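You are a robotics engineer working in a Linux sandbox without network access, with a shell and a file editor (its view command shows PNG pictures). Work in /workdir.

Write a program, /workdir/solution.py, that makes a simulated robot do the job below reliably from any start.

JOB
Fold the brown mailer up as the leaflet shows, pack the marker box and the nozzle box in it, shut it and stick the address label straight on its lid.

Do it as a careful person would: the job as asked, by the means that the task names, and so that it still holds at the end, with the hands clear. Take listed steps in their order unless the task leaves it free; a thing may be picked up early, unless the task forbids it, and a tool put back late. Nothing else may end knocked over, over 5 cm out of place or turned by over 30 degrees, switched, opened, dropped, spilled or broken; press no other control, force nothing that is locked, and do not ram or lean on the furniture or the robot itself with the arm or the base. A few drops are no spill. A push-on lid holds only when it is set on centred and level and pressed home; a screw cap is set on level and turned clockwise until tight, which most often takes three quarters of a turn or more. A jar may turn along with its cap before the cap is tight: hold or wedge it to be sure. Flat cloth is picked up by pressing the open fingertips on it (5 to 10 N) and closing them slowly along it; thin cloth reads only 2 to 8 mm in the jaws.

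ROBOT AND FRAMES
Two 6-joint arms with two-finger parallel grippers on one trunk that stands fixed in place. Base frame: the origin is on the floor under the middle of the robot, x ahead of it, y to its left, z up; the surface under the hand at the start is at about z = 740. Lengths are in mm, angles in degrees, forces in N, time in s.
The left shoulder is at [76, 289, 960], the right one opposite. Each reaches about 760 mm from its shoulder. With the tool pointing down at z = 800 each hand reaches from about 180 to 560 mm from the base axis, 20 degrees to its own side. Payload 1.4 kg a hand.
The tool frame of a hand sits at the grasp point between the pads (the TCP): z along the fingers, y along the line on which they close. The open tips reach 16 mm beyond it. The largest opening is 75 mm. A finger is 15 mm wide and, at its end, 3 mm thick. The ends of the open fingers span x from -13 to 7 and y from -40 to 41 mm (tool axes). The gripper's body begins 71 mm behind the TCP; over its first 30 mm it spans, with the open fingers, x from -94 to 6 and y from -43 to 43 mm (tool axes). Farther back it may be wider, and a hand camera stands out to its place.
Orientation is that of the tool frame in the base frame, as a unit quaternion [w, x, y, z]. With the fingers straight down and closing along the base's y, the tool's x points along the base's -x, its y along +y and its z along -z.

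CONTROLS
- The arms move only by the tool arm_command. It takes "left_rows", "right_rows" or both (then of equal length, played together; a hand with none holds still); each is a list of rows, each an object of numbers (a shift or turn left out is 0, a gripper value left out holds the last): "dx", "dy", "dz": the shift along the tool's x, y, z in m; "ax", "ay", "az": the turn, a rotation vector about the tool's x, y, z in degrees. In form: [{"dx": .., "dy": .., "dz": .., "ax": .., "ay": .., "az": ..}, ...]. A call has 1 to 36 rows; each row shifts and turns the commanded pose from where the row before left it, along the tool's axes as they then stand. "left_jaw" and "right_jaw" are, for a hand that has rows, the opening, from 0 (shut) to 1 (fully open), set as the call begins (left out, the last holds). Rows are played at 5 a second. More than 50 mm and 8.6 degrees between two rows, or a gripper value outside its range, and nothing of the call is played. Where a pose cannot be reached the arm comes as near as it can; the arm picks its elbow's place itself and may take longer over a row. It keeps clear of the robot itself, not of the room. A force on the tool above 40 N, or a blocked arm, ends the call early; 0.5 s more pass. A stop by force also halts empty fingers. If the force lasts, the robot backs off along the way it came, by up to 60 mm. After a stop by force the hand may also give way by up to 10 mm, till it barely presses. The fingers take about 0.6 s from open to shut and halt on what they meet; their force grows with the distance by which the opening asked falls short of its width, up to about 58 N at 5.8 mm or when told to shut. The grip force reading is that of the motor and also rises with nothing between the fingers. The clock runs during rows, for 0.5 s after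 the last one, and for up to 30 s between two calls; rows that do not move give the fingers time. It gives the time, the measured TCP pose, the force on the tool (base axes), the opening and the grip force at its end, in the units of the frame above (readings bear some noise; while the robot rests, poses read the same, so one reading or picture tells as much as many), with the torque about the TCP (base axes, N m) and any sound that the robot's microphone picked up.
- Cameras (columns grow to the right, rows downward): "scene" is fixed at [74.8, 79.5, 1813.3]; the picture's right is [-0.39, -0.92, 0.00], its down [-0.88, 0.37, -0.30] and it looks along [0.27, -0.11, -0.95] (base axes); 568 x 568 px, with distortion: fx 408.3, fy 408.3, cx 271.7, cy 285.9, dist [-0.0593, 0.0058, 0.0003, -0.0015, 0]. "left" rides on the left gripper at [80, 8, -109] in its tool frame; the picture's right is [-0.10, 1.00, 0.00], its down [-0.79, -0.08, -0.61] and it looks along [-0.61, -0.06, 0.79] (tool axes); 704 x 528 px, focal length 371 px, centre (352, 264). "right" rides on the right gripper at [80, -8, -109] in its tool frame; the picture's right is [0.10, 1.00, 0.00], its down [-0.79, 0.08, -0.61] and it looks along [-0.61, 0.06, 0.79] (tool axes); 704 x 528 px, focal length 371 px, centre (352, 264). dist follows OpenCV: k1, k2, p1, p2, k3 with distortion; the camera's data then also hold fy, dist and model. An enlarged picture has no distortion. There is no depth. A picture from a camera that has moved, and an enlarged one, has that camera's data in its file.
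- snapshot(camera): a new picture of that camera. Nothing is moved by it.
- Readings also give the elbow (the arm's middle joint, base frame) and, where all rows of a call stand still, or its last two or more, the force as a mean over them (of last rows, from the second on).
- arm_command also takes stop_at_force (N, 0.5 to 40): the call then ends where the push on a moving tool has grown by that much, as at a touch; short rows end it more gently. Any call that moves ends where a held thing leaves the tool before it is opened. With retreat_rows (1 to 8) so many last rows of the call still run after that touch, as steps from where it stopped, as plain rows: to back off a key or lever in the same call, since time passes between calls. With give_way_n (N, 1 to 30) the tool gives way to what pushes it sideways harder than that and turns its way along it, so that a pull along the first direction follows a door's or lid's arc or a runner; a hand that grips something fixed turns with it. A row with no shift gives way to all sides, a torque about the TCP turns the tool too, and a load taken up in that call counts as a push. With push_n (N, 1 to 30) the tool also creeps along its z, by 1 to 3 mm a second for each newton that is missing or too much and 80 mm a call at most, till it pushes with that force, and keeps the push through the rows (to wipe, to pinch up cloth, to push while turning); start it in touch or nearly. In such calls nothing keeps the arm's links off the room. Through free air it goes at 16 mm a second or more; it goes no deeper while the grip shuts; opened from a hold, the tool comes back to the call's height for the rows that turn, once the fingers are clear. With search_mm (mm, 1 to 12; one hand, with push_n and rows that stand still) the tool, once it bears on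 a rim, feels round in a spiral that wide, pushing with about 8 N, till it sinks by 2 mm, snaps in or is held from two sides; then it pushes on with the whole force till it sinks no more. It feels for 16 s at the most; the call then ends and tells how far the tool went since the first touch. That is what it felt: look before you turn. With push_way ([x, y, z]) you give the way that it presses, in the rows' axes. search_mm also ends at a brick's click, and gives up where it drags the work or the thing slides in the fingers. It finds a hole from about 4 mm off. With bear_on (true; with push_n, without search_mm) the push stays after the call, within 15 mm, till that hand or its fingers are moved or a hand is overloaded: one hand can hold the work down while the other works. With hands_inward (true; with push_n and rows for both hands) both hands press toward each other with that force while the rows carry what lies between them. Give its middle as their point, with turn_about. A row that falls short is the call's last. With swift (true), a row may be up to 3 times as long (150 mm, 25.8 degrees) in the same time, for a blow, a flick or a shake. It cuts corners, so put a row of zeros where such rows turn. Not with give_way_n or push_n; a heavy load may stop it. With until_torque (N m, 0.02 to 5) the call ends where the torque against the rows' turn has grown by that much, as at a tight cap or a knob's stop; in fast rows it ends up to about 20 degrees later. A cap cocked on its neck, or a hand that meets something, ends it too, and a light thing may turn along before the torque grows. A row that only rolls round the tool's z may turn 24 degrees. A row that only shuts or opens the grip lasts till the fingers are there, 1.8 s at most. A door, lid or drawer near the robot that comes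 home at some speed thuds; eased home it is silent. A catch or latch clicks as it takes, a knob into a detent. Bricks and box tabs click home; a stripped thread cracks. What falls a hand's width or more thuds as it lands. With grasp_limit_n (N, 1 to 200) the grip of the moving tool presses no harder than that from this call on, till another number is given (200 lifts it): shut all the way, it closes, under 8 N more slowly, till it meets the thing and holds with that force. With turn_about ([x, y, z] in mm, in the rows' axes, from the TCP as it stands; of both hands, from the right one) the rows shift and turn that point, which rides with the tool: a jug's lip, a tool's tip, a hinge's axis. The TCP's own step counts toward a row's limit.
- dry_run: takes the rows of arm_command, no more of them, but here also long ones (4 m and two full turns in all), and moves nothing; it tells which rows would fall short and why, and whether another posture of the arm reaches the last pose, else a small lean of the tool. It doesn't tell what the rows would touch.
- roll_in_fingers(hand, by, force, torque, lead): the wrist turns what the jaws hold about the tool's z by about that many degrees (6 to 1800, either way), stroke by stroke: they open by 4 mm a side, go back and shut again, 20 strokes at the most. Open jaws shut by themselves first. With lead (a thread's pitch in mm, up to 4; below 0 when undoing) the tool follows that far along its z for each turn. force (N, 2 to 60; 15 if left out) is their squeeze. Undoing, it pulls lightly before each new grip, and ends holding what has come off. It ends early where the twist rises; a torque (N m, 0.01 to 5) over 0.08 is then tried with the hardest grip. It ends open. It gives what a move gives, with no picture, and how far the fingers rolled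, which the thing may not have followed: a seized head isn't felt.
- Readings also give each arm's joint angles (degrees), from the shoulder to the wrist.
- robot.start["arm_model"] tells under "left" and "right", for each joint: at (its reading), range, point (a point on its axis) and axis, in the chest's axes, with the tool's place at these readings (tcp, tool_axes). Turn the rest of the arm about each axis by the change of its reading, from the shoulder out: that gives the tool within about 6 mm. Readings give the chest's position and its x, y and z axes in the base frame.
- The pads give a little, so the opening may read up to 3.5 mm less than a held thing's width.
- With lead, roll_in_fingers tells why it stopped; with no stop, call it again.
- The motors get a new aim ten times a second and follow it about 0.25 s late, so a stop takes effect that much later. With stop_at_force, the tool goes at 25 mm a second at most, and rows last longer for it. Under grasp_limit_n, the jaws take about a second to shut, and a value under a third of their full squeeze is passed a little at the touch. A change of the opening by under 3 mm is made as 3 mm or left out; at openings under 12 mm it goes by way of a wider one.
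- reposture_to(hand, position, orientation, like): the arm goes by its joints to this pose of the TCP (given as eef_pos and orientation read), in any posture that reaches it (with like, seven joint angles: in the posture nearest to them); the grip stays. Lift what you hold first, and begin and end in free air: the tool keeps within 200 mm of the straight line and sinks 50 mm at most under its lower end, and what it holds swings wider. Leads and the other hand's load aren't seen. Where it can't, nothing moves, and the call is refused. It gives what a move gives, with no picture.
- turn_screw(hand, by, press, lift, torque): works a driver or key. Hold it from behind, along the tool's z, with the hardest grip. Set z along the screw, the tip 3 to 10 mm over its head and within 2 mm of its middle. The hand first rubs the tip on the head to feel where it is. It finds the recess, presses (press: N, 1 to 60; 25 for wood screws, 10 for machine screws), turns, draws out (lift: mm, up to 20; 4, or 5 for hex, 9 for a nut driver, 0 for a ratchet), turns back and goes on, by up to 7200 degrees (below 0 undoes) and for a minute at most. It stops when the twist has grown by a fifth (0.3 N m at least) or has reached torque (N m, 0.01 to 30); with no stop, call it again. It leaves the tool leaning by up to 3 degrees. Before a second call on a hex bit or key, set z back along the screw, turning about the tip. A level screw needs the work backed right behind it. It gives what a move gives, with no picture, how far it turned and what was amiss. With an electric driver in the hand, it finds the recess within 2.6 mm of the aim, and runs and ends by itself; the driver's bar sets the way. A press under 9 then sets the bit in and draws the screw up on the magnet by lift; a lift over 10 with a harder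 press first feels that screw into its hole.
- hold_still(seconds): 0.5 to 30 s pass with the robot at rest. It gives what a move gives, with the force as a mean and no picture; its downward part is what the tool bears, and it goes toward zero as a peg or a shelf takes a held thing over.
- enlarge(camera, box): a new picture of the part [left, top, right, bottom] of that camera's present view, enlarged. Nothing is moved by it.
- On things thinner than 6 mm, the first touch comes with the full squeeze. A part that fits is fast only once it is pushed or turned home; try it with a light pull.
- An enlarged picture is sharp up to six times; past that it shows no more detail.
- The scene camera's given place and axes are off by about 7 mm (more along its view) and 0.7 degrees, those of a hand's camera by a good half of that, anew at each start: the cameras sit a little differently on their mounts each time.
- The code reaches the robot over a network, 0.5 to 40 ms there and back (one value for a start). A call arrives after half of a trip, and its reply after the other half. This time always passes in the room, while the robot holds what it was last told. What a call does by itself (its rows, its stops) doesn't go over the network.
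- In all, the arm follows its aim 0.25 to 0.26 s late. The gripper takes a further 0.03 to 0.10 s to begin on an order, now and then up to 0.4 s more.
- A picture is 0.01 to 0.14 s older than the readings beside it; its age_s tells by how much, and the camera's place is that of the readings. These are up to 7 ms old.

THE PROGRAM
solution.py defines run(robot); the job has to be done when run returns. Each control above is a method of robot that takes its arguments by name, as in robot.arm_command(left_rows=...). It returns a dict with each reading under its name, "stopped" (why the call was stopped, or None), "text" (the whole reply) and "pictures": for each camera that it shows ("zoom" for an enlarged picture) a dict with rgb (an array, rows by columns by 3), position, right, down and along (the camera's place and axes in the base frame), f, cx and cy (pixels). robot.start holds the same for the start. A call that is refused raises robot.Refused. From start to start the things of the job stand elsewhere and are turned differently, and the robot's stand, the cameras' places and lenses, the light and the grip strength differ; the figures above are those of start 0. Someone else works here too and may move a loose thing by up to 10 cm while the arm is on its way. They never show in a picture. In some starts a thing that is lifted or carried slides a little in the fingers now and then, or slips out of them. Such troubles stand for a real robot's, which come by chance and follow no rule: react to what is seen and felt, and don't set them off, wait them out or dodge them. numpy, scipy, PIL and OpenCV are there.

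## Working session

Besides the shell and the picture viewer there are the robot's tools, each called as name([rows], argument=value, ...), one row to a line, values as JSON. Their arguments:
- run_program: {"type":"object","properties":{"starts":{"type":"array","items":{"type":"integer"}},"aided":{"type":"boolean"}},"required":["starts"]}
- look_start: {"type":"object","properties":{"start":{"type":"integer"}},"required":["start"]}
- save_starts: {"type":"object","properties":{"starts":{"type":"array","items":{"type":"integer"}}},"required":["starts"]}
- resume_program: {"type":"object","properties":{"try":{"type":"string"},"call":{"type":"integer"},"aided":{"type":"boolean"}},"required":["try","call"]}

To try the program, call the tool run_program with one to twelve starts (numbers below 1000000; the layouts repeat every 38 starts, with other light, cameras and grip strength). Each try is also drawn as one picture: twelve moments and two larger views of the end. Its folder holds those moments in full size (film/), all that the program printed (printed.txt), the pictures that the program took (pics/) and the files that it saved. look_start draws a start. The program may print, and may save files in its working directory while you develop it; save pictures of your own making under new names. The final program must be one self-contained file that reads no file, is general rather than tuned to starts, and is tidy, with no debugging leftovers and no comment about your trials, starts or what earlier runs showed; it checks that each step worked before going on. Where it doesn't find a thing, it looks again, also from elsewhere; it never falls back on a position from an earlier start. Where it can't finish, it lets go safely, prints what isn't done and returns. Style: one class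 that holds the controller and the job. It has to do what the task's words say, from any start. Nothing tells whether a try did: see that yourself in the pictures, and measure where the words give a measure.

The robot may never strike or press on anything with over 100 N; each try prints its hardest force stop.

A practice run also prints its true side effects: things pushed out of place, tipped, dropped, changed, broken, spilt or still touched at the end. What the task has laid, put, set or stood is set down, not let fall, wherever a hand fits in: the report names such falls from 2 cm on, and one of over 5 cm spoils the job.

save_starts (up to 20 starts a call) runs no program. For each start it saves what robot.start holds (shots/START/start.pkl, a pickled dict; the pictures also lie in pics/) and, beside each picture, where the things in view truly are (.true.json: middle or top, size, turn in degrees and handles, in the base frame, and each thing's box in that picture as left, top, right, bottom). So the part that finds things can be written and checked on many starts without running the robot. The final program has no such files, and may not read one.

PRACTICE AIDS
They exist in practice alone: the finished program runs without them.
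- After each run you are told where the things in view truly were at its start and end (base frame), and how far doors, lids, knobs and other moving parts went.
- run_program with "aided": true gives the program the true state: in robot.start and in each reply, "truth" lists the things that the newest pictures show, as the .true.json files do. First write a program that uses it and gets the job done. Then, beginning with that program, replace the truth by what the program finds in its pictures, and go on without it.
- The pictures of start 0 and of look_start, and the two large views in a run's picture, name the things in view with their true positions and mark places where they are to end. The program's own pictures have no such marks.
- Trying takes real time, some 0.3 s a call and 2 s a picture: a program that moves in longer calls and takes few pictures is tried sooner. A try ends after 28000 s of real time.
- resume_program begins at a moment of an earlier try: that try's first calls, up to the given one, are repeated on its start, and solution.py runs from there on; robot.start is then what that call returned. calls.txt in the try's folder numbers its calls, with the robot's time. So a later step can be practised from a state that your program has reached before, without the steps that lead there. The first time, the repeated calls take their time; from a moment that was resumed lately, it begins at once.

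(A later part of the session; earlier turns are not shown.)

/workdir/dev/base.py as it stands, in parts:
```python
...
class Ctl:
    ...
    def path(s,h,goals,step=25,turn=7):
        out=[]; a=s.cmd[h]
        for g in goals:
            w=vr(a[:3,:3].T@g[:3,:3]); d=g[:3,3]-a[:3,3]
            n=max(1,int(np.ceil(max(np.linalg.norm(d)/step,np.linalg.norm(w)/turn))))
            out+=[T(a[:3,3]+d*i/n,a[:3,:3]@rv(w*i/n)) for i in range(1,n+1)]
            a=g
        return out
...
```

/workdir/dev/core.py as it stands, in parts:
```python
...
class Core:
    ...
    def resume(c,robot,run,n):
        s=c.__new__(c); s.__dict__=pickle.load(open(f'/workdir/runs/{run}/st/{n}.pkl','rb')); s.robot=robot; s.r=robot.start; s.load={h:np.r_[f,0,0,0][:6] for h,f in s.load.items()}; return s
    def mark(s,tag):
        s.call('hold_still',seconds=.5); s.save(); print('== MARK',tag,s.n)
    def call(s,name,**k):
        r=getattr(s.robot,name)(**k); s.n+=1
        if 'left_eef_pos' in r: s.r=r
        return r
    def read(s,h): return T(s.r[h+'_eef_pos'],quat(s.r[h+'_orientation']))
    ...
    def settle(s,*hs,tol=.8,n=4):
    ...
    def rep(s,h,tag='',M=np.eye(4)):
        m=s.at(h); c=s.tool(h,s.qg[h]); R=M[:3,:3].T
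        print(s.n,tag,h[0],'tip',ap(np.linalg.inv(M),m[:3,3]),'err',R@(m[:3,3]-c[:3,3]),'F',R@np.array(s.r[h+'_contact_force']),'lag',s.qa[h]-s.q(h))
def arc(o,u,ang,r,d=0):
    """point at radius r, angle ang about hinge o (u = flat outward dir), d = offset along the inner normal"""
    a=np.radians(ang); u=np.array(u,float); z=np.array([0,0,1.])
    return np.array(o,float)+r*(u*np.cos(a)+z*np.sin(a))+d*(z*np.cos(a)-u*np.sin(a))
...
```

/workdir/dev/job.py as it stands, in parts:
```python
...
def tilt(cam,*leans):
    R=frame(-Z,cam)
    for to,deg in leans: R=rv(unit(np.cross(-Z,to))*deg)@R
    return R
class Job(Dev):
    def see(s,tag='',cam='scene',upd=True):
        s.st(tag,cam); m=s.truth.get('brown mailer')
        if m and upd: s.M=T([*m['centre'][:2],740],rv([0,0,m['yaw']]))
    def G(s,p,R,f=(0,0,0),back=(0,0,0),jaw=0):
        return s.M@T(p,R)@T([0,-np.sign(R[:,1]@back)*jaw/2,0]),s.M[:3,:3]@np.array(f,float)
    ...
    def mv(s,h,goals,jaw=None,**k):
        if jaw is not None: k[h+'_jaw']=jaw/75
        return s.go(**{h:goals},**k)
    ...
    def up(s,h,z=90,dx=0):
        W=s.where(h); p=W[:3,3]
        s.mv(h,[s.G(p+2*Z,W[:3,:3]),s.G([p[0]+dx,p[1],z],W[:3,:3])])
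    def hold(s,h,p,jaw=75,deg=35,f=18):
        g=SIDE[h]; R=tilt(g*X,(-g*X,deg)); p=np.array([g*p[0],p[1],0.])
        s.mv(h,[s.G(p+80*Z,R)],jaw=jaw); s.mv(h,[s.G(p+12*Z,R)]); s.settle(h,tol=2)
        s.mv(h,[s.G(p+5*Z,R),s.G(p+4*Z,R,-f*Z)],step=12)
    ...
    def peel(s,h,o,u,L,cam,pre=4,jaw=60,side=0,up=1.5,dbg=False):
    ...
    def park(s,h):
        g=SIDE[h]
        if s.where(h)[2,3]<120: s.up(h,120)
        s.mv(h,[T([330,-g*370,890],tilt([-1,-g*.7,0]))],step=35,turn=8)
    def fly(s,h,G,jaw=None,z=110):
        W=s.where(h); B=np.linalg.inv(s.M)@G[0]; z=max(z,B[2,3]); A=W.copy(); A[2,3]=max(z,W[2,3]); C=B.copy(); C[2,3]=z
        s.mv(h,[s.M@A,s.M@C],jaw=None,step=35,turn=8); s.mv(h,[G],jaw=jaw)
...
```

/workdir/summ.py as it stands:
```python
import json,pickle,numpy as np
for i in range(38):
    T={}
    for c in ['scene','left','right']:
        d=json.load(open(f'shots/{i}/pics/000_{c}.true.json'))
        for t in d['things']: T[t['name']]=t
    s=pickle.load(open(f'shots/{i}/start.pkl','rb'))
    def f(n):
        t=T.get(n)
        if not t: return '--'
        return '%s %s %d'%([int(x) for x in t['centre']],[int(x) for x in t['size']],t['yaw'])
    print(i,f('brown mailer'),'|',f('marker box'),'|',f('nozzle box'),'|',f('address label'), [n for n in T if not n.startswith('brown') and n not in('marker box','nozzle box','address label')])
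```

```bash
cd /workdir; cat dev/base.py dev/core.py
```

```text
import numpy as np, json, pickle, os
from scipy.spatial.transform import Rotation as Rot
def rv(v): return Rot.from_rotvec(np.radians(np.asarray(v,float))).as_matrix()
def vr(R): return np.degrees(Rot.from_matrix(R).as_rotvec())
def quat(q): return Rot.from_quat([q[1],q[2],q[3],q[0]]).as_matrix()
def unit(v): v=np.asarray(v,float); return v/np.linalg.norm(v)
def T(p,R=np.eye(3)):
    M=np.eye(4); M[:3,:3]=R; M[:3,3]=p; return M
def frame(z,x):
    z=unit(z); x=np.asarray(x,float); x=unit(x-z*(x@z)); return np.c_[x,np.cross(z,x),z]
DOWN=frame([0,0,-1],[-1,0,0])
np.set_printoptions(precision=1,suppress=True,linewidth=170)
class Ctl:
    def __init__(s,robot):
        s.robot=robot; s.r=robot.start; s.n=0
        s.cmd={h:s.pose(h) for h in('left','right')}
    def pose(s,h): return T(s.r[h+'_eef_pos'],quat(s.r[h+'_orientation']))
    def call(s,name,**k):
        r=getattr(s.robot,name)(**k); s.n+=1
        if 'left_eef_pos' in r: s.r=r
        return r
    def path(s,h,goals,step=25,turn=7):
        out=[]; a=s.cmd[h]
        for g in goals:
            w=vr(a[:3,:3].T@g[:3,:3]); d=g[:3,3]-a[:3,3]
            n=max(1,int(np.ceil(max(np.linalg.norm(d)/step,np.linalg.norm(w)/turn))))
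            out+=[T(a[:3,3]+d*i/n,a[:3,:3]@rv(w*i/n)) for i in range(1,n+1)]
            a=g
        return out
    def go(s,step=25,turn=7,**k):
        P={h:s.path(h,k.pop(h),step,turn) for h in('left','right') if h in k}
        n=max(len(p) for p in P.values())
        for h in P: P[h]+=[P[h][-1]]*(n-len(P[h]))
        for i in range(0,n,36):
            a=dict(k)
            for h in P:
                rows=[]
                for g in P[h][i:i+36]:
                    D=np.linalg.inv(s.cmd[h])@g; s.cmd[h]=g
                    rows.append(dict(zip(('dx','dy','dz','ax','ay','az'),map(float,[*D[:3,3]/1000,*vr(D[:3,:3])]))))
                a[h+'_rows']=rows
            r=s.call('arm_command',**a)
            if r['stopped']:
                print('STOP',r['stopped'])
                for h in P: s.cmd[h]=s.pose(h)
                break
        return r
    def rep(s,h,tag=''):
        m=s.pose(h); c=s.cmd[h]
        print(s.n,tag,h[0],'pos',m[:3,3],'err',m[:3,3]-c[:3,3],vr(m[:3,:3]@c[:3,:3].T),'F',np.array(s.r[h+'_contact_force']),'w',s.r[h+'_width'],'q',np.array(s.r[h+'_joint angles']))
class Arm:
    def __init__(s,m,chest=np.array([0,0,960.])):
        k=[0,1,3,4,5,6]
        s.at=np.array(m['at'])[k]; s.rng=np.array(m['range'])[k]; s.pt=np.array(m['point'])[k]+chest
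        s.ax=np.array([unit(m['axis'][i]) for i in k])
        U,_,V=np.linalg.svd(np.array(m['tool_axes']).T); s.tool=T(np.array(m['tcp'])+chest,U@V)
    def fk(s,q,full=False):
        M=np.eye(4); P=[];A=[]
        for i in range(6):
            P.append(M[:3,:3]@s.pt[i]+M[:3,3]); A.append(M[:3,:3]@s.ax[i])
            R=rv(s.ax[i]*(q[i]-s.at[i])); M=M@T(s.pt[i]-R@s.pt[i],R)
        M=M@s.tool
        return (M,np.array(P),np.array(A)) if full else M
    def jac(s,q):
        M,P,A=s.fk(q,True)
        return M,np.r_[np.cross(A,M[:3,3]-P).T*np.pi/180,A.T]
    def ik(s,G,q=None,margin=0):
        q=np.array(s.at if q is None else q,float); W=np.array([1,1,1,3,3,3.])
        for it in range(60):
            M,J=s.jac(q); e=np.r_[G[:3,3]-M[:3,3],vr(G[:3,:3]@M[:3,:3].T)]*W
            if np.abs(e).max()<0.05: break
            J=J*W[:,None]; d=np.linalg.solve(J.T@J+0.1*np.eye(6),J.T@e)
            d*=min(1,20/max(np.abs(d).max(),1e-9))
            q=np.clip(q+d,s.rng[:,0]+margin,s.rng[:,1]-margin)
        return q,np.linalg.norm(e)
def joints(r,h): return np.array(r[h+'_joint angles'])[[0,1,3,4,5,6]]
from vis import *
HANDS=('left','right'); SIDE={'left':-1,'right':1}
STIFF=np.array([80,80,80,10,10,10.])
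DEAD=np.array([.24,.75,.55,.38,.38,.36])
def between(a,b,t): return T(a[:3,3]+(b[:3,3]-a[:3,3])*t,a[:3,:3]@rv(t*vr(a[:3,:3].T@b[:3,:3])))
def gap(a,b): return np.linalg.norm(a[:3,3]-b[:3,3]),np.linalg.norm(vr(a[:3,:3].T@b[:3,:3]))
class Core:
    def __init__(s,robot):
        s.robot=robot; s.r=robot.start; s.n=0; s.snaps={}
        s.arm={h:Arm(s.r['arm_model'][h]) for h in HANDS}
        s.off={h:np.zeros(6) for h in HANDS}; s.fix={h:np.zeros(3) for h in HANDS}; s.way={h:np.zeros(6) for h in HANDS}
        s.load={};s.aim={};s.qa={};s.qg={};s.goal={}; s.tip=np.array([0,0,16.])
        for h in HANDS: s.anchor(h)
    def save(s):
        d={k:v for k,v in s.__dict__.items() if k not in('robot','r')}
        os.makedirs('st',exist_ok=True); pickle.dump(d,open(f'st/{s.n}.pkl','wb'))
    @classmethod
    def resume(c,robot,run,n):
        s=c.__new__(c); s.__dict__=pickle.load(open(f'/workdir/runs/{run}/st/{n}.pkl','rb')); s.robot=robot; s.r=robot.start; s.load={h:np.r_[f,0,0,0][:6] for h,f in s.load.items()}; return s
    def mark(s,tag):
        s.call('hold_still',seconds=.5); s.save(); print('== MARK',tag,s.n)
    def call(s,name,**k):
        r=getattr(s.robot,name)(**k); s.n+=1
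        if 'left_eef_pos' in r: s.r=r
        return r
    def read(s,h): return T(s.r[h+'_eef_pos'],quat(s.r[h+'_orientation']))
    def q(s,h): return s.arm[h].ik(s.read(h),joints(s.r,h),-5)[0]
    def tool(s,h,q):
        M=s.arm[h].fk(q+s.off[h])@T(s.tip); M[:3,3]+=s.fix[h]; return M
    def at(s,h): return s.tool(h,s.q(h))
    def solve(s,h,G,q=None):
        G=G@T(-s.tip); G[:3,3]-=s.fix[h]
        q,e=s.arm[h].ik(G,(s.qg[h] if q is None else q)+s.off[h],4); return q-s.off[h],e
    def anchor(s,h):
        s.aim[h]=s.read(h); s.qa[h]=s.q(h); s.qg[h]=s.qa[h].copy(); s.way[h]=np.zeros(6); s.load[h]=np.zeros(6)
    def line(s,h,goals,step,turn):
        a=s.tool(h,s.qg[h]); q=s.qg[h]; fa=s.load[h]; out=[]
        for g in goals:
            g,f=g if isinstance(g,tuple) else (g,np.zeros(6)); f=np.r_[f,0,0,0][:6]
            d,w=gap(a,g); n=max(1,int(np.ceil(max(d/step,w/turn,np.linalg.norm((f-fa)*[1,1,1,.01,.01,.01])/(step/5))-.01)))
            for i in range(1,n+1):
                q,e=s.solve(h,between(a,g,i/n),q); out.append((q,fa+(f-fa)*i/n))
            if e>6: raise RuntimeError(f'UNREACH {h} {g[:3,3]} {e:.0f} {q}')
            a=g; fa=f
        return out
    def swing(s,h,G):
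        q,e=s.solve(h,G)
        if e>1: q,e=s.solve(h,G,np.array([0,30,90,40,90,0.]))
        if e>6: raise RuntimeError(f'UNREACH {h} {G[:3,3]} {e:.0f} {q}')
        n=max(1,int(abs(q-s.qg[h]).max()/5)+1); return [(s.qg[h]+(q-s.qg[h])*i/n,np.zeros(6)) for i in range(1,n+1)]
    def bend(s,h,q,f):
        M,P,A=s.arm[h].fk(q,True)
        return np.degrees((np.cross(A,ap(M,s.tip)-P)@f[:3]+A@f[3:])/1000/STIFF)
    def go(s,step=20,turn=6,free=False,hold=0,**k):
        Q={}
        for h in HANDS:
            if h in k:
                g=k.pop(h); g=g if isinstance(g,list) else [g]
                Q[h]=s.swing(h,g[0]) if free else s.line(h,g,step,turn)
        C={}
        for h in Q:
            C[h]=[]; last=s.qg[h]+s.bend(h,s.qg[h],s.load[h])
            for q,f in Q[h]:
                n=q+s.bend(h,q,f); s.way[h]=np.clip(s.way[h]+(n-last)/.1,-1,1); last=n
                s.qg[h]=q; s.load[h]=f; C[h].append(n+DEAD*s.way[h])
            C[h]+=[C[h][-1]]*hold
        return s.play(C,**k)
    def play(s,C,**k):
        P={}
        for h in C:
            P[h]=[]; a=s.aim[h]
            for q in C[h]:
                g=s.arm[h].fk(q); d,w=gap(a,g); n=int(max(d/45,w/8))+1
                P[h]+=[between(a,g,i/n) for i in range(1,n+1)]; a=g
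            s.qa[h]=C[h][-1]
        n=max(len(p) for p in P.values())
        for h in P: P[h]+=[P[h][-1]]*(n-len(P[h]))
        for i in range(0,n,36):
            a=dict(k)
            for h in P:
                a[h+'_rows']=[]
                for g in P[h][i:i+36]:
                    D=np.linalg.inv(s.aim[h])@g; s.aim[h]=g
                    a[h+'_rows'].append(dict(zip(('dx','dy','dz','ax','ay','az'),map(float,[*D[:3,3]/1000,*vr(D[:3,:3])]))))
            r=s.call('arm_command',**a)
            extra=[l for l in r['text'].split('\n') if not l.startswith(('time','left_','right_','chest','left joints','right joints','stops so far'))]
            if extra: print('  >>',s.n,' | '.join(extra)[:400])
            if getattr(s,'verbose',0): [s.rep(h,'w%.1f'%s.r[h+'_width'],s.M) for h in P]
            if 'out of reach' in r['text']: raise RuntimeError('short')
            if r['stopped']:
                for h in HANDS: s.anchor(h)
                break
        return r
    def jaw(s,h,mm,**k):
        return s.play({h:[s.qa[h]]*3},**{h+'_jaw':float(mm/75)},**k)
    def settle(s,*hs,tol=.8,n=4):
        for it in range(n):
            C={}
            for h in hs:
                q=s.q(h); e=s.qg[h]-q
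                if gap(s.tool(h,q),s.tool(h,s.qg[h]))[0]<tol: continue
                lead=s.qa[h]-q; big=abs(e)>.04
                same=lead*np.sign(e)>.7*DEAD
                C[h]=[np.where(big,np.where(same,s.qa[h]+e,s.qg[h]+.8*DEAD*np.sign(e)),s.qa[h])]
                s.way[h]=np.where(big,np.sign(e),s.way[h])
            if not C: break
            s.play(C)
    def snap(s,h):
        r=s.call('snapshot',camera=h); s.truth={t['name'].replace('brown mailer ',''):t for t in r.get('truth',[])}; return r['pictures'][h]
    def rep(s,h,tag='',M=np.eye(4)):
        m=s.at(h); c=s.tool(h,s.qg[h]); R=M[:3,:3].T
        print(s.n,tag,h[0],'tip',ap(np.linalg.inv(M),m[:3,3]),'err',R@(m[:3,3]-c[:3,3]),'F',R@np.array(s.r[h+'_contact_force']),'lag',s.qa[h]-s.q(h))
def arc(o,u,ang,r,d=0):
    """point at radius r, angle ang about hinge o (u = flat outward dir), d = offset along the inner normal"""
    a=np.radians(ang); u=np.array(u,float); z=np.array([0,0,1.])
    return np.array(o,float)+r*(u*np.cos(a)+z*np.sin(a))+d*(z*np.cos(a)-u*np.sin(a))
def lean(x,to=(0,0,0),deg=0):
    """tool down, camera side toward x, fingers leaning deg toward 'to'"""
    R=frame([0,0,-1],x)
    return rv(unit(np.cross([0,0,-1],to))*deg)@R if deg else R
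class Dev(Core):
    def setup5(s):
        s.off={'left':np.array([.09,.41,.15,.48,1.14,.61]),'right':np.array([.35,-.05,.7,-1.3,1.95,-1.7])}
        s.fix={'left':np.array([1.9,.2,0.]),'right':np.array([-2.,2.,-1.])}
        s.M=T([365,-44,740],rv([0,0,-100]))
    def setup35(s):
        s.off={'left':np.array([1.2,1.1,-1.1,2.8,4.0,-.3]),'right':np.array([-.46,.73,-.74,1.0,-1.18,-4.07])}
        s.fix={'left':np.array([5.5,-2.2,-.5]),'right':np.array([.7,-.9,-1.9])}
        s.M=T([408,-31,740],rv([0,0,-89.8])); s.sc=s.r['pictures']['scene']
    def P(s,p,R,f=None): return s.M@T(p,R) if f is None else (s.M@T(p,R),s.M[:3,:3]@f)
    def st(s,tag='',cam='scene',zoom=True):
        if cam=='scene' and zoom:
            sc=s.sc; u=proj(sc,campose(sc),ap(s.M,[0,40,30])); w=sc['f']*260/np.linalg.norm(s.M[:3,3]-sc['position'])
            r=s.call('enlarge',camera='scene',box=[float(max(0,u[0]-w)),float(max(0,u[1]-w)),float(min(567,u[0]+w)),float(min(567,u[1]+w))])
        else: r=s.call('snapshot',camera=cam)
        s.truth={t['name'].replace('brown mailer ',''):t for t in r.get('truth',[])}
        ab=lambda n:''.join(w[0] for w in n.split()) 
        m=s.truth.get('brown mailer'); 
        print(s.n,tag,' '.join('%s=%d'%(ab(n),t['now']) for n,t in sorted(s.truth.items()) if 'now' in t and abs(t['now'])>1),'| M',m and (ap(np.linalg.inv(s.M),m['centre']).round(),m['yaw'],m['tilt']))
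```

```bash
cd /workdir; cat dev/job.py solution.py dev/stub.py
```

```text
from core import *
X,Y,Z=np.eye(3)
def tilt(cam,*leans):
    R=frame(-Z,cam)
    for to,deg in leans: R=rv(unit(np.cross(-Z,to))*deg)@R
    return R
class Job(Dev):
    def see(s,tag='',cam='scene',upd=True):
        s.st(tag,cam); m=s.truth.get('brown mailer')
        if m and upd: s.M=T([*m['centre'][:2],740],rv([0,0,m['yaw']]))
    def G(s,p,R,f=(0,0,0),back=(0,0,0),jaw=0):
        return s.M@T(p,R)@T([0,-np.sign(R[:,1]@back)*jaw/2,0]),s.M[:3,:3]@np.array(f,float)
    def W(s,p,R,loads):
        f=sum(np.r_[F,np.cross(np.array(a)-p,F)] for a,F in loads); return s.M@T(p,R),np.r_[s.M[:3,:3]@f[:3],s.M[:3,:3]@f[3:]]
    def mv(s,h,goals,jaw=None,**k):
        if jaw is not None: k[h+'_jaw']=jaw/75
        return s.go(**{h:goals},**k)
    def where(s,h): return np.linalg.inv(s.M)@s.tool(h,s.qg[h])
    def force(s,h): return s.M[:3,:3].T@s.r[h+'_contact_force']
    def up(s,h,z=90,dx=0):
        W=s.where(h); p=W[:3,3]
        s.mv(h,[s.G(p+2*Z,W[:3,:3]),s.G([p[0]+dx,p[1],z],W[:3,:3])])
    def hold(s,h,p,jaw=75,deg=35,f=18):
        g=SIDE[h]; R=tilt(g*X,(-g*X,deg)); p=np.array([g*p[0],p[1],0.])
        s.mv(h,[s.G(p+80*Z,R)],jaw=jaw); s.mv(h,[s.G(p+12*Z,R)]); s.settle(h,tol=2)
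        s.mv(h,[s.G(p+5*Z,R),s.G(p+4*Z,R,-f*Z)],step=12)
    def drag(s,h,M):
        g=SIDE[h]; R=tilt(g*X,(-g*X,15))
        s.hold(h,(0,0),75,15,8); s.M=M
        s.mv(h,[s.G(4*Z,R,-8*Z)],step=8,turn=3); s.rep(h,'drag',M); s.up(h,80)
    def peel(s,h,o,u,L,cam,pre=4,jaw=60,side=0,up=1.5,dbg=False):
        o=np.array(o,float); e=o+u*L
        Q=lambda p,f=(0,0,0),d=8:s.G(p,tilt(cam,(-cam,side),(-u,d)),f,u,jaw)
        s.mv(h,[Q(e+u*8+Z*25)],jaw=jaw)
        s.mv(h,[Q(e+u*3+Z*6)],step=5); s.settle(h)
        s.mv(h,[Q(e+u*3-Z,-1.5*Z)],step=2)
        s.mv(h,[Q(e-Z,-3*u-3*Z),Q(e-Z,-pre*u-3*Z)],step=5)
        if dbg: s.rep(h,'pre',s.M)
        s.mv(h,[Q(e-Z,-pre*u+f*Z) for f in (-1.5,0,1)]+[Q(arc(o,u,a,L)-Z,arc([0,0,0],u,a,-pre,up)) for a in np.degrees(np.array([2,4,7,11,16,22])/L)],step=2)
        if dbg: s.rep(h,'up',s.M)
        return Q
    def park(s,h):
        g=SIDE[h]
        if s.where(h)[2,3]<120: s.up(h,120)
        s.mv(h,[T([330,-g*370,890],tilt([-1,-g*.7,0]))],step=35,turn=8)
    def fly(s,h,G,jaw=None,z=110):
        W=s.where(h); B=np.linalg.inv(s.M)@G[0]; z=max(z,B[2,3]); A=W.copy(); A[2,3]=max(z,W[2,3]); C=B.copy(); C[2,3]=z
        s.mv(h,[s.M@A,s.M@C],jaw=None,step=35,turn=8); s.mv(h,[G],jaw=jaw)
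    def crack(s,h,o,u,L,cam,top=35,side=0,N=24,P=12):
        o=np.array([*o,1.4]); a0=71.5-L
        def Q(a,n=0,f=0,dz=-1,out=0):
            B=arc(o,u,a,L+out,-1.4); I=o-u*(a0+out/6)+1.4*Z; d=B-I
            R=tilt(cam,(-cam,side),(u,np.degrees(np.arctan2(d[2],d@u))))
            return s.W((B+I)/2+(dz+6*np.sin(np.radians(side)))*Z,R,[(I,-n*Z),(B,arc([0,0,0],u,a,0,f))])
        s.fly(h,Q(0,dz=25,out=3),75); s.mv(h,[Q(0,dz=5,out=3)],step=5); s.settle(h)
        s.mv(h,[Q(0,out=3),Q(0,3,-1,out=3),Q(0,N,-2,out=3)],step=8)
        s.mv(h,[Q(0,N,-2)],jaw=0,grasp_limit_n=P,hold=7); w0=s.r[h+'_width']; k=(L/65 if L<60 else 1)*.7
        s.mv(h,[Q(a,N,f*k) for a,f in ((0,0),(2,1),(4,1.5),(7,2.5),(10,3.5),(14,4.5),(18,5),(24,4.5),(top,4))],step=4,turn=1.2)
        s.call('hold_still',seconds=5); print('crack w',w0,s.r[h+'_width'],s.force(h)); s.see('top',upd=False)
        s.mv(h,[Q(top*.6,N,1),Q(top*.35,N)],turn=3); s.mv(h,[Q(top*.35,N)],jaw=75,grasp_limit_n=200,hold=2)
        s.mv(h,[Q(top*.35,out=5,dz=2),Q(top*.35,out=12,dz=30)]); s.see('cracked')
    def fold(s,h,o,u,L,cam,rest=12,side=0,jaw=35):
        o=np.array([*o,1.4]); O=np.zeros(3)
        Q=lambda p,f=O,d=20:s.G(p,tilt(cam,(-cam,side),(-u,d)),f,u,jaw)
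        e=arc(o,u,rest,L); p=e*[1,1,0]+(2.5+6*np.sin(np.radians(side)))*Z; p-=u*(e-p)[2]*.36; d=p-e
        s.fly(h,Q(p+u*12+30*Z),jaw); s.mv(h,[Q(p+u*9)],step=8); s.settle(h)
        s.mv(h,[Q(p),Q(p,-3*u)]+[Q(arc(o,u,a,L)+d,arc(O,u,a,-2.5,2)) for a in (rest+4,rest+12,35,45,55)],step=5)
        s.mv(h,[Q(arc(o,u,a,r*L,-2),arc(O,u,a,0,2.5)) for a,r in ((70,.8),(85,.7),(100,.7),(120,.7),(135,.7),(145,.7))],step=6)
        s.call('hold_still',seconds=8); s.see('top',upd=False)
        s.mv(h,[Q(arc(o,u,a,r*L,-2)) for a,r in ((125,.7),(100,.7),(75,.8),(65,.9))]+[Q(o+u*25+Z*(L+25))],step=10); s.see('folded')
    def poke(s,h,z=35):
        g=SIDE[h]; R=tilt(g*X,(-g*X,35)); o=np.array([g*90,-60.5,z])
        def Q(e,r,off):
            e=np.radians(e); return s.G(o+r*np.array([g*np.cos(e),np.sin(e),0])-off*np.array([-g*np.sin(e),np.cos(e),0]),R)
        s.fly(h,Q(0,44,22),0)
        for e,r,off in ((0,44,5),(30,44,7),(60,42,12),(90,38,12),(120,36,10),(140,36,6),(160,36,4)):
            s.mv(h,[Q(e,r,off)],step=6); s.see(str(e),upd=False)
        s.call('hold_still',seconds=8)
        s.mv(h,[Q(130,36,10),Q(90,38,20),Q(70,40,25)],step=10); s.up(h,110); s.see('poked')
def shape(arm,q,jaw):
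    M,P,A=arm.fk(q,True); M=M@T([0,0,16]); w=max(33,jaw/2+17)
    L=[(x,y,-92,16) for x in(-78,-44,-10) for y in(-w,0,w)]+[(-44,0,-130,33),(-44,0,-170,35),(85,0,-133,24),(45,0,-115,14)]
    L+=[(x,g*(jaw/2+t),z,t+2) for g in(-1,1) for x,z,t in((-2,-10,3),(-3,-32,5),(-26,-34,5),(-6,-58,9),(-45,-58,9),(-70,-70,12))]
    L=np.array(L,float); a=A[4]*np.sign(A[4]@(P[4]-P[5]))
    C=[P[4]+12*a,P[4]+40*a]+[P[3]+(P[2]-P[3])*t for t in(0,.25,.5,.75,1)]
    return np.r_[ap(M,L[:,:3]),C],np.r_[L[:,3],36,36,45,40,40,45,50]
def apart(a,b): return (np.linalg.norm(a[0][:,None]-b[0],axis=2)-a[1][:,None]-b[1]).min()
def boxgap(a,B,half):
    return (np.linalg.norm(np.maximum(abs(ap(np.linalg.inv(B),a[0]))-half,0),axis=1)-a[1]).min()
PLAT=(T([0,0,875]),np.array([160,440,19]))
import sys; sys.path.insert(0,'/workdir/dev')
from job import *
def run(robot):
    s=Job.resume(robot,'024_start35',25)
    s.park('left'); s.see(); s.verbose=1
    s.crack('right',(50,-56.4),-Y,64.8,X,N=24,P=10); s.verbose=0
    s.crack('right',(89.9,84),X,52.1,-Y,side=12,N=20,P=6); s.park('right')
    s.crack('left',(-89.9,84),-X,52.1,-Y,side=15,N=20,P=8)
    s.mark('cracked')
import sys,runpy; sys.path.insert(0,'/workdir/dev')
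import job
from job import *
class Stub:
    class Refused(Exception): pass
    def __init__(s,k):
        s.start=pickle.load(open(f'/workdir/shots/{k}/start.pkl','rb')); s.r=dict(s.start); s.job=None; s.low={}
        s.A={h:Arm(s.r['arm_model'][h]) for h in HANDS}; s.P={h:T(s.r[h+'_eef_pos'],quat(s.r[h+'_orientation'])) for h in s.A}; s.q={h:joints(s.r,h) for h in s.A}
    def sync(s,j):
        s.job=j
        for h in HANDS: s.P[h]=j.aim[h]; s.q[h]=j.qg[h]
        s.arm_command()
    def arm_command(s,**k):
        s.r=dict(s.r)
        for h in s.A:
            if h+'_jaw' in k: s.r[h+'_width']=75*k[h+'_jaw']
        for i in range(max(len(k.get(h+'_rows',[])) for h in HANDS)):
            for h in s.A:
                if h+'_rows' in k:
                    w=k[h+'_rows'][i]; s.P[h]=s.P[h]@T([w['dx']*1e3,w['dy']*1e3,w['dz']*1e3],rv([w['ax'],w['ay'],w['az']])); q,e=s.A[h].ik(s.P[h],s.q[h]); s.q[h]=np.clip(s.q[h],q-DEAD,q+DEAD)
            if s.job:
                j=s.job; S={h:shape(s.A[h],s.q[h]+j.off[h]-j.bend(h,s.q[h],j.load[h]),s.r[h+'_width']) for h in HANDS}
                for n,v in (('arms',apart(*S.values())),('plat',min(boxgap(S[h],*PLAT) for h in HANDS)),('table',min((S[h][0][:,2]-S[h][1]-740)[:13].min() for h in HANDS))): s.low[n]=min(s.low.get(n,999),round(v))
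        for h in s.A:
            F=s.A[h].fk(s.q[h]); s.r[h+'_eef_pos']=F[:3,3]; s.r[h+'_orientation']=np.roll(Rot.from_matrix(F[:3,:3]).as_quat(),1); s.r[h+'_joint angles']=np.insert(s.q[h],2,0)
        s.r['text']='time'; return s.r
    def hold_still(s,**k): return s.r
    def snapshot(s,camera): return dict(pictures={camera:s.start['pictures'][camera]},truth=[])
    def enlarge(s,camera,box): return dict(pictures={'zoom':s.start['pictures'][camera]},truth=[])
if __name__=='__main__':
    os.makedirs('/tmp/stub',exist_ok=True); os.chdir('/tmp/stub'); r=Stub(int(sys.argv[1])); old=Job.resume.__func__
    def res(c,robot,run,n):
        j=old(c,robot,run,n); robot.sync(j); j.r=robot.r; return j
    def st(j,tag='',cam=''):
        j.truth={}; r.job=j
        if r.low and min(r.low.values())<25: print(j.n,tag,r.low)
        r.low={}
    Job.resume=classmethod(res); Job.st=st; Job.rep=lambda *a,**k:None
    runpy.run_path('/workdir/solution.py')['run'](r); print('end',r.low)
```

```bash
cd /workdir; cat dev/vis.py dev/lay.py dev/mont.py; python summ.py; ls pics start0/pics shots/0 shots/0/pics
```

```text
from base import *
import cv2
from scipy.ndimage import map_coordinates
HALF=[(0,-110.5),(6,-112),(10,-116),(12,-121.2),(89,-121.2),(91,-119),(117,-117.5),(142,-103),(142,-64),(138,-59.5),None,
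      (145,-57.3),(158,-57.3),None,(162,-53.7),(228,-51),(228,-42),(230.7,-38),(230.7,-21),(228,-17),(228,17),(230.7,21),(230.7,38),(228,42),(228,51),(162,53.7),None,(158,57.3),(145,57.3),None,
      (138,59.5),(142,64),(142,103),(117,117.5),(96,119),None,(96,128),(108,135),(120,146),(129,157),(138,171),(138,205),(84,225),None,(77.5,233),(77.5,272),(75.5,280),(72,285),(65,290),(57,291),(0,291)]
def outline(step=5):
    P=[];N=[]
    for a,b in zip(HALF,HALF[1:]):
        if a is None or b is None: continue
        a=np.array(a,float);b=np.array(b,float);L=np.linalg.norm(b-a);n=max(1,int(L/step))
        for t in (np.arange(n)+.5)/n:
            d=(b-a)/L
            for s in(1,-1):
                P.append([s*(a+(b-a)*t)[0],(a+(b-a)*t)[1],0]);N.append([s*d[1],-d[0],0])
    return np.array(P),np.array(N)
def campose(p):
    R=np.c_[p['right'],p['down'],p['along']];U,_,V=np.linalg.svd(R);return T(p['position'],U@V)
def proj(p,C,P):
    Q=(P-C[:3,3])@C[:3,:3]; z=np.maximum(Q[...,2],1)
    return np.stack([Q[...,0]/z*p['f']+p['cx'],Q[...,1]/z*p['f']+p['cy']],-1)
def ap(M,P): return np.asarray(P,float)@M[:3,:3].T+M[:3,3]
GRIP=np.array([(0,528),(20,410),(85,320),(215,225),(247,192),(262,200),(258,300),(240,385),(352,398),(352,425),(440,430),(440,240),(452,212),(468,216),(555,335),(645,410),(560,528)])
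def gripmask(h):
    m=np.zeros((528,704),'u1'); g=GRIP.copy()
    if h=='left': g[:,0]=703-g[:,0]
    cv2.fillPoly(m,[g],1); return cv2.dilate(m,np.ones((21,21),'u1'))
def cardness(rgb):
    f=cv2.GaussianBlur(rgb.astype('f4'),(0,0),0.8); return (f[...,0]-f[...,2])/(f.sum(-1)+40)
def samp(F,u): return map_coordinates(F,[u[...,1],u[...,0]],order=1,mode='nearest')
def fitcam(p,C,M,mask,ranges=(45,35,25,15,10,6,4,3,3)):
    F=cardness(p['rgb']); P,N=outline(4); P=ap(M,P); N=N@M[:3,:3].T; H,W=F.shape
    for rg in ranges:
        u=proj(p,C,P); t=proj(p,C,P+np.cross([0,0,1],N))-u; t/=np.linalg.norm(t,axis=1)[:,None]+1e-9
        n=np.c_[t[:,1],-t[:,0]]; n*=np.sign(((proj(p,C,P+N)-u)*n).sum(1))[:,None]
        ok=(u[:,0]>3)&(u[:,0]<W-4)&(u[:,1]>3)&(u[:,1]<H-4)
        ok[ok]=mask[u[ok,1].astype(int),u[ok,0].astype(int)]==0
        s=np.arange(-rg-2,rg+2.1,.5); L=u[ok,None]+n[ok,None]*s[None,:,None]
        v=samp(F,L); g=(v[:,:-6]-v[:,6:])*(samp(mask.astype('f4'),L[:,3:-3])<.01)
        k=g.argmax(1); i=np.arange(len(k)); st=g[i,k]; kk=np.clip(k,1,g.shape[1]-2)
        a,b,c=g[i,kk-1],g[i,kk],g[i,kk+1]
        d=s[3:-3][kk]+.5*np.clip(.5*(a-c)/(a-2*b+c-1e-9),-1,1)
        good=st>0.04; Pk=P[ok][good]; nk=n[ok][good]; tg=(u[ok]+n[ok]*d[:,None])[good]
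        for it in range(4):
            res=lambda x:((proj(p,C@T(x[:3],rv(x[3:])),Pk)-tg)*nk).sum(1)
            r=res(np.zeros(6)); J=np.array([(res(e*.01)-r)/.01 for e in np.eye(6)]).T
            w=1/(1+(r/max(.6,rg/5))**2)
            x=-np.linalg.solve(J.T@(J*w[:,None])+np.diag([.1]*3+[2]*3)*rg/5,J.T@(w*r)); C=C@T(x[:3],rv(x[3:]))
    return C,np.median(abs(r)),(abs(r)<1.5).sum(),ok.sum(),(Pk,r)
def find_tips(p,h):
    out=[]
    for u0,v0 in (((250,205),(457,222)) if h=='right' else ((247,222),(454,205))):
        x0,y0=u0-40,v0-40; w=cv2.resize(p['rgb'][y0:y0+110,x0:x0+80],None,fx=4,fy=4,interpolation=cv2.INTER_CUBIC).astype('f4')
        f=w[...,0]; hi=np.percentile(f[:160],60); lo=np.percentile(f[-60:],12)
        m=cv2.morphologyEx((f<(hi+lo)/2+.08*(hi-lo)).astype('u1'),cv2.MORPH_OPEN,np.ones((9,9),'u1'))
        n,l,st,_=cv2.connectedComponentsWithStats(m); k=1+np.argmax(st[1:,4]); ys,xs=np.nonzero(l==k); top=ys.min()
        out.append([x0+(xs[ys<top+12].mean()+.5)/4-.5,y0+top/4-.5])
    return np.array(out)
from vis import *
def truth(i):
    D={}
    for c in ('scene','left','right'):
        for t in json.load(open(f'/workdir/shots/{i}/pics/000_{c}.true.json'))['things']: D[t['name']]=t
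    return D
def sproj(p,P):
    C=campose(p); Q=(P-C[:3,3])@C[:3,:3]; x=Q[...,0]/Q[...,2]; y=Q[...,1]/Q[...,2]
    d=p.get('dist',[0]*5); r=x*x+y*y; k=1+d[0]*r+d[1]*r*r+d[4]*r**3
    return np.stack([(x*k+2*d[2]*x*y+d[3]*(r+2*x*x))*p['f']+p['cx'],(y*k+d[2]*(r+2*y*y)+2*d[3]*x*y)*p.get('fy',p['f'])+p['cy']],-1)
def top(p,step=5,z=740):
    xs=np.arange(900,50,-step); ys=np.arange(700,-700,-step); P=np.stack([*np.meshgrid(xs,ys,indexing='ij'),np.full((len(xs),len(ys)),z)],-1)
    u=sproj(p,P).astype('f4'); return cv2.remap(p['rgb'],u[...,0],u[...,1],cv2.INTER_LINEAR)
if __name__=='__main__':
    ims=[]
    for i in range(38):
        s=pickle.load(open(f'/workdir/shots/{i}/start.pkl','rb')); im=np.ascontiguousarray(top(s['pictures']['scene'])); f=lambda x,y:(int((700-y)/5),int((900-x)/5))
        H=np.array([p for p in HALF if p]); O=np.r_[H,H[::-1]*[-1,1]]
        cv2.polylines(im,[np.array([f(360+b,-a) for a,b in O])],True,(255,0,0),1); cv2.putText(im,str(i),(2,14),0,.5,(255,255,0),2); ims.append(im)
    ims+=[ims[0]*0]*4
    cv2.imwrite('/tmp/m.png',np.vstack([np.hstack(ims[k:k+6]) for k in range(0,42,6)])[...,::-1])
import sys
from PIL import Image, ImageDraw
import os
def mont(files,cols=3,scale=1.0,out='/tmp/m.png',crop=None):
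    ims=[Image.open(f).convert('RGB') for f in files]
    if crop: ims=[i.crop(crop) for i in ims]
    ims=[i.resize((int(i.width*scale),int(i.height*scale)),Image.LANCZOS) for i in ims]
    w=max(i.width for i in ims);h=max(i.height for i in ims)
    W=Image.new('RGB',(w*min(cols,len(ims)),h*((len(ims)+cols-1)//cols)))
    for k,i in enumerate(ims):
        ImageDraw.Draw(i).text((3,3),os.path.basename(files[k])[:-4],fill=(255,255,0))
        W.paste(i,((k%cols)*w,(k//cols)*h))
    W.save(out)
if __name__=='__main__':
    mont(sys.argv[3:],int(sys.argv[1]),float(sys.argv[2]))
0 [382, -150, 741] [186, 113, 3] -122 | [382, 368, 758] [48, 135, 20] -46 | [440, 308, 758] [46, 75, 20] -46 | [463, -479, 815] [50, 85, 0] -68 []
1 [477, 57, 741] [186, 113, 3] -64 | [522, 435, 758] [48, 135, 20] 27 | [597, 473, 758] [46, 75, 20] 27 | [647, -278, 815] [50, 85, 0] -83 []
2 [400, -154, 741] [186, 113, 3] -84 | [456, 243, 758] [48, 135, 20] -148 | [385, 198, 758] [46, 75, 20] -148 | [468, -418, 815] [50, 85, 0] -126 []
3 [424, -50, 741] [186, 113, 3] -106 | [463, 416, 758] [48, 135, 20] -130 | [408, 352, 758] [46, 75, 20] -130 | [443, -287, 815] [50, 85, 0] -115 []
4 [272, 5, 741] [186, 113, 3] -93 | [361, 427, 758] [48, 135, 20] -87 | [365, 343, 758] [46, 75, 20] -87 | [358, -413, 815] [50, 85, 0] -59 []
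5 [365, -44, 741] [186, 113, 3] -100 | [281, 346, 758] [48, 135, 20] 41 | [345, 401, 758] [46, 75, 20] 41 | [354, -411, 815] [50, 85, 0] -68 ['label feeder', 'web order board', 'web order leaflet']
6 [455, -174, 741] [186, 113, 3] -108 | [460, 273, 758] [48, 135, 20] -139 | [397, 218, 758] [46, 75, 20] -139 | [506, -484, 815] [50, 85, 0] -69 ['web order board']
7 [429, -138, 741] [186, 113, 3] -102 | [436, 293, 758] [48, 135, 20] 82 | [448, 376, 758] [46, 75, 20] 82 | [554, -444, 815] [50, 85, 0] -115 ['web order board']
8 [418, -154, 741] [186, 113, 3] -105 | [411, 289, 758] [48, 135, 20] 153 | [336, 327, 758] [46, 75, 20] 153 | [385, -485, 815] [50, 85, 0] -80 ['web order board']
9 [487, -97, 741] [186, 113, 3] -113 | [498, 334, 758] [48, 135, 20] -88 | [501, 250, 758] [46, 75, 20] -88 | [545, -381, 815] [50, 85, 0] -98 ['web order board']
10 [368, -25, 741] [186, 113, 3] -88 | [394, 466, 758] [48, 135, 20] -68 | [425, 388, 758] [46, 75, 20] -68 | [484, -400, 815] [50, 85, 0] -70 []
11 [427, 43, 741] [186, 113, 3] -113 | [385, 406, 758] [48, 135, 20] -8 | [468, 394, 758] [46, 75, 20] -8 | [516, -371, 815] [50, 85, 0] -59 ['web order board']
12 [472, -11, 741] [186, 113, 3] -118 | [520, 389, 758] [48, 135, 20] -112 | [488, 312, 758] [46, 75, 20] -112 | [516, -431, 815] [50, 85, 0] -98 ['web order board']
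13 [287, 113, 741] [186, 113, 3] -102 | [345, 510, 758] [48, 135, 20] -28 | [419, 471, 758] [46, 75, 20] -28 | [417, -276, 815] [50, 85, 0] -60 []
14 [368, -129, 741] [186, 113, 3] -77 | [398, 247, 758] [48, 135, 20] 77 | [418, 328, 758] [46, 75, 20] 77 | [495, -453, 815] [50, 85, 0] -75 []
15 [352, -96, 741] [186, 113, 3] -88 | [396, 333, 758] [48, 135, 20] -107 | [371, 253, 758] [46, 75, 20] -107 | [400, -486, 815] [50, 85, 0] -96 ['web order board']
16 [282, -9, 741] [186, 113, 3] -120 | [369, 345, 758] [48, 135, 20] -154 | [293, 309, 758] [46, 75, 20] -154 | -- []
17 [476, 15, 741] [186, 113, 3] -120 | [422, 301, 758] [48, 135, 20] 30 | [495, 343, 758] [46, 75, 20] 30 | [546, -380, 815] [50, 85, 0] -85 ['web order board']
18 [278, 24, 741] [186, 113, 3] -101 | [410, 493, 758] [48, 135, 20] -160 | [331, 465, 758] [46, 75, 20] -160 | [382, -331, 815] [50, 85, 0] -77 []
19 [425, -7, 741] [186, 113, 3] -122 | [412, 367, 758] [48, 135, 20] 103 | [392, 449, 758] [46, 75, 20] 103 | [483, -347, 815] [50, 85, 0] -116 ['web order board', 'label feeder']
20 [431, -94, 741] [186, 113, 3] -68 | [483, 335, 758] [48, 135, 20] -48 | [539, 273, 758] [46, 75, 20] -48 | [585, -403, 815] [50, 85, 0] -59 ['web order board']
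21 [368, -92, 741] [186, 113, 3] -80 | [506, 294, 758] [48, 135, 20] -123 | [460, 223, 758] [46, 75, 20] -123 | [481, -483, 815] [50, 85, 0] -56 []
22 [467, -180, 741] [186, 113, 3] -100 | [482, 166, 758] [48, 135, 20] 81 | [496, 248, 758] [46, 75, 20] 81 | [556, -513, 815] [50, 85, 0] -87 ['web order board']
23 [365, 56, 741] [186, 113, 3] -93 | [427, 455, 758] [48, 135, 20] -65 | [463, 379, 758] [46, 75, 20] -65 | [530, -334, 815] [50, 85, 0] -99 []
24 [447, -25, 741] [186, 113, 3] -54 | [443, 370, 758] [48, 135, 20] 26 | [518, 406, 758] [46, 75, 20] 26 | [567, -350, 815] [50, 85, 0] -124 ['web order board']
25 [470, 5, 741] [186, 113, 3] -96 | [653, 351, 758] [48, 135, 20] -166 | [571, 330, 758] [46, 75, 20] -166 | [632, -367, 815] [50, 85, 0] -123 []
26 [473, -37, 741] [186, 113, 3] -119 | [506, 414, 758] [48, 135, 20] -91 | [505, 330, 758] [46, 75, 20] -91 | [534, -321, 815] [50, 85, 0] -103 ['web order board', 'label feeder']
27 [443, -13, 741] [186, 113, 3] -119 | [489, 385, 758] [48, 135, 20] 118 | [451, 459, 758] [46, 75, 20] 118 | [561, -268, 815] [50, 85, 0] -129 ['web order board']
28 [367, 80, 741] [186, 113, 3] -109 | [422, 478, 758] [48, 135, 20] 22 | [500, 510, 758] [46, 75, 20] 22 | [430, -309, 815] [50, 85, 0] -80 ['web order board']
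29 [370, -145, 741] [186, 113, 3] -105 | [306, 312, 758] [48, 135, 20] -76 | [327, 231, 758] [46, 75, 20] -76 | [440, -448, 815] [50, 85, 0] -90 []
30 [356, -171, 741] [186, 113, 3] -113 | [347, 242, 758] [48, 135, 20] 48 | [403, 304, 758] [46, 75, 20] 48 | [375, -500, 815] [50, 85, 0] -66 []
31 [325, -120, 741] [186, 113, 3] -73 | [348, 263, 758] [48, 135, 20] 176 | [264, 269, 758] [46, 75, 20] 176 | [338, -429, 815] [50, 85, 0] -103 []
32 [284, -226, 741] [186, 113, 3] -83 | [314, 192, 758] [48, 135, 20] 89 | [316, 276, 758] [46, 75, 20] 89 | [384, -447, 815] [50, 85, 0] -108 []
33 [430, -177, 741] [186, 113, 3] -100 | [430, 357, 758] [48, 135, 20] -109 | [403, 278, 758] [46, 75, 20] -109 | [534, -420, 815] [50, 85, 0] -86 []
34 [376, -113, 741] [186, 113, 3] -96 | [476, 280, 758] [48, 135, 20] 138 | [413, 336, 758] [46, 75, 20] 138 | [436, -479, 815] [50, 85, 0] -107 []
35 [408, -31, 741] [186, 113, 3] -90 | [412, 330, 758] [48, 135, 20] 32 | [483, 375, 758] [46, 75, 20] 32 | [463, -379, 815] [50, 85, 0] -95 []
36 [448, 85, 741] [186, 113, 3] -124 | [497, 435, 758] [48, 135, 20] -145 | [428, 387, 758] [46, 75, 20] -145 | [457, -351, 815] [50, 85, 0] -84 ['web order board']
37 [380, -65, 741] [186, 113, 3] -96 | [403, 277, 758] [48, 135, 20] 83 | [413, 360, 758] [46, 75, 20] 83 | [536, -386, 815] [50, 85, 0] -66 ['web order board']
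pics:

shots/0:
pics
start.pkl

shots/0/pics:
000_left.json
000_left.png
000_left.true.json
000_right.json
000_right.png
000_right.true.json
000_scene.json
000_scene.png
000_scene.true.json

start0/pics:
000_left.json
000_left.png
000_right.json
000_right.png
000_scene.json
000_scene.png
```

View /workdir/start0/pics/000_scene.png

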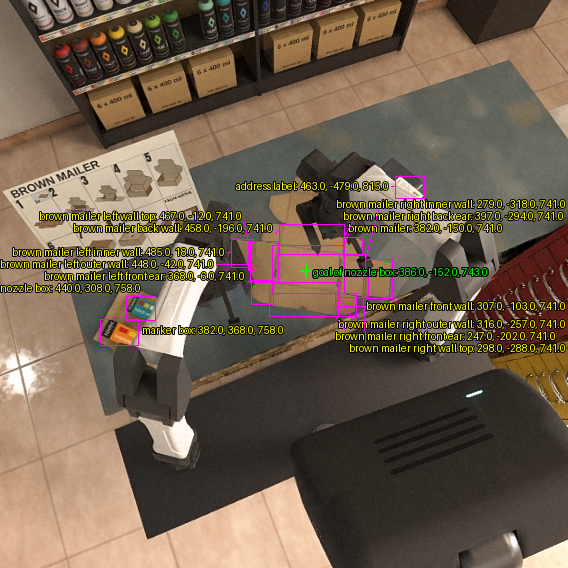

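```bash
cd /workdir
python - <<'EOF'
import re
s=open('/workdir/dev/job.py').read()
a=s.index("    def peel("); b=s.index("    def park(")
s=s[:a]+'''    def peel(s,h,o,u,L,cam,P=10,Ft=3,side=0,top=50,deg=18,jaw=26):
        o=np.array([*o,0.]); e=o+u*L; O=np.zeros(3); R=tilt(cam,(-cam,side),(-u,deg)); dz=6*np.sin(np.radians(side))*Z
        Q=lambda p,f=O:s.G(p+dz,R,f,u,jaw)
        s.fly(h,Q(e+u*8+Z*25),jaw); s.mv(h,[Q(e+u*5+Z*6)],step=6); s.settle(h)
        s.mv(h,[Q(e+u*4-Z,-1.5*Z)],step=2)
        s.mv(h,[Q(e-Z,-3*u-3*Z),Q(e-Z,-P*u-3*Z)],step=5); s.rep(h,'pre',s.M)
        for A in ((0,2,4,7,10,14),(18,24,30),(38,top)):
            s.mv(h,[Q(arc(o,u,a,L)-Z,arc(O,u,a,-P*(1-max(0,a-20)/80),Ft*min(1,(a+2)/14))) for a in A],step=3); s.rep(h,'up',s.M); s.see(upd=False)
        s.call('hold_still',seconds=4)
        s.mv(h,[Q(arc(o,u,top*.7,L),arc(O,u,top*.7,-4,1)),Q(arc(o,u,top*.45,L)),Q(arc(o,u,top*.45,L+15))],step=6); s.up(h,100); s.see('peeled',upd=False)
'''+s[b:]
s=s.replace("p=np.array([g*p[0],p[1],0.])\n        s.mv(h,[s.G(p+80*Z,R)],jaw=jaw); s.mv","p=np.array([*p,0.])\n        s.fly(h,s.G(p+80*Z,R),jaw); s.mv")
open('/workdir/dev/job.py','w').write(s)
EOF
cat > solution.py <<'EOF'
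import sys; sys.path.insert(0,'/workdir/dev')
from job import *
def run(robot):
    s=Job.resume(robot,'024_start35',25)
    s.park('right'); s.up('left',60); s.see()
    s.hold('left',(15,15),f=22); s.see()
    s.peel('right',(28,-56.4),-Y,64.8,X,P=10,Ft=3,side=12); s.see()
    s.park('right'); s.up('left',60); s.hold('left',(0,62),f=22)
    s.peel('right',(89.9,82),X,52.1,-Y,P=8,Ft=2,side=12); s.see()
    s.mark('peeled')
EOF
python dev/stub.py 35
```

```text
38  {'arms': 3, 'plat': 5, 'table': 35}
39  {'arms': -6, 'plat': 44, 'table': 35}
40  {'arms': -16, 'plat': 56, 'table': 35}
43 peeled {'arms': -16, 'plat': 24, 'table': 35}
56  {'arms': 27, 'plat': 36, 'table': 2}
== MARK peeled 62
end {}
```

```bash
cd /workdir; python - <<'EOF'
s=open('/workdir/dev/stub.py').read()
s=s.replace("s.low[n]=min(s.low.get(n,999),round(v))","s.low[n]=min(s.low.get(n,(999,0)),(round(v),j.n+1))")
s=s.replace("if r.low and min(r.low.values())<25: print(j.n,tag,r.low)","if r.low and min(r.low.values())[0]<20: print(j.n,tag,{k:v for k,v in r.low.items() if v[0]<20})")
open('/workdir/dev/stub.py','w').write(s)
EOF
sed -i 's/(15,15),f=22/(0,22),f=22/; s/(28,-56.4),-Y,64.8,X,P=10,Ft=3,side=12/(35,-56.4),-Y,64.8,X,P=10,Ft=3,side=18/' solution.py; python dev/stub.py 35
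```

```text
38  {'arms': (13, 37), 'plat': (5, 37)}
39  {'arms': (7, 39)}
40  {'arms': (7, 40)}
43 peeled {'arms': (10, 42)}
56  {'table': (4, 46)}
== MARK peeled 62
end {}
```

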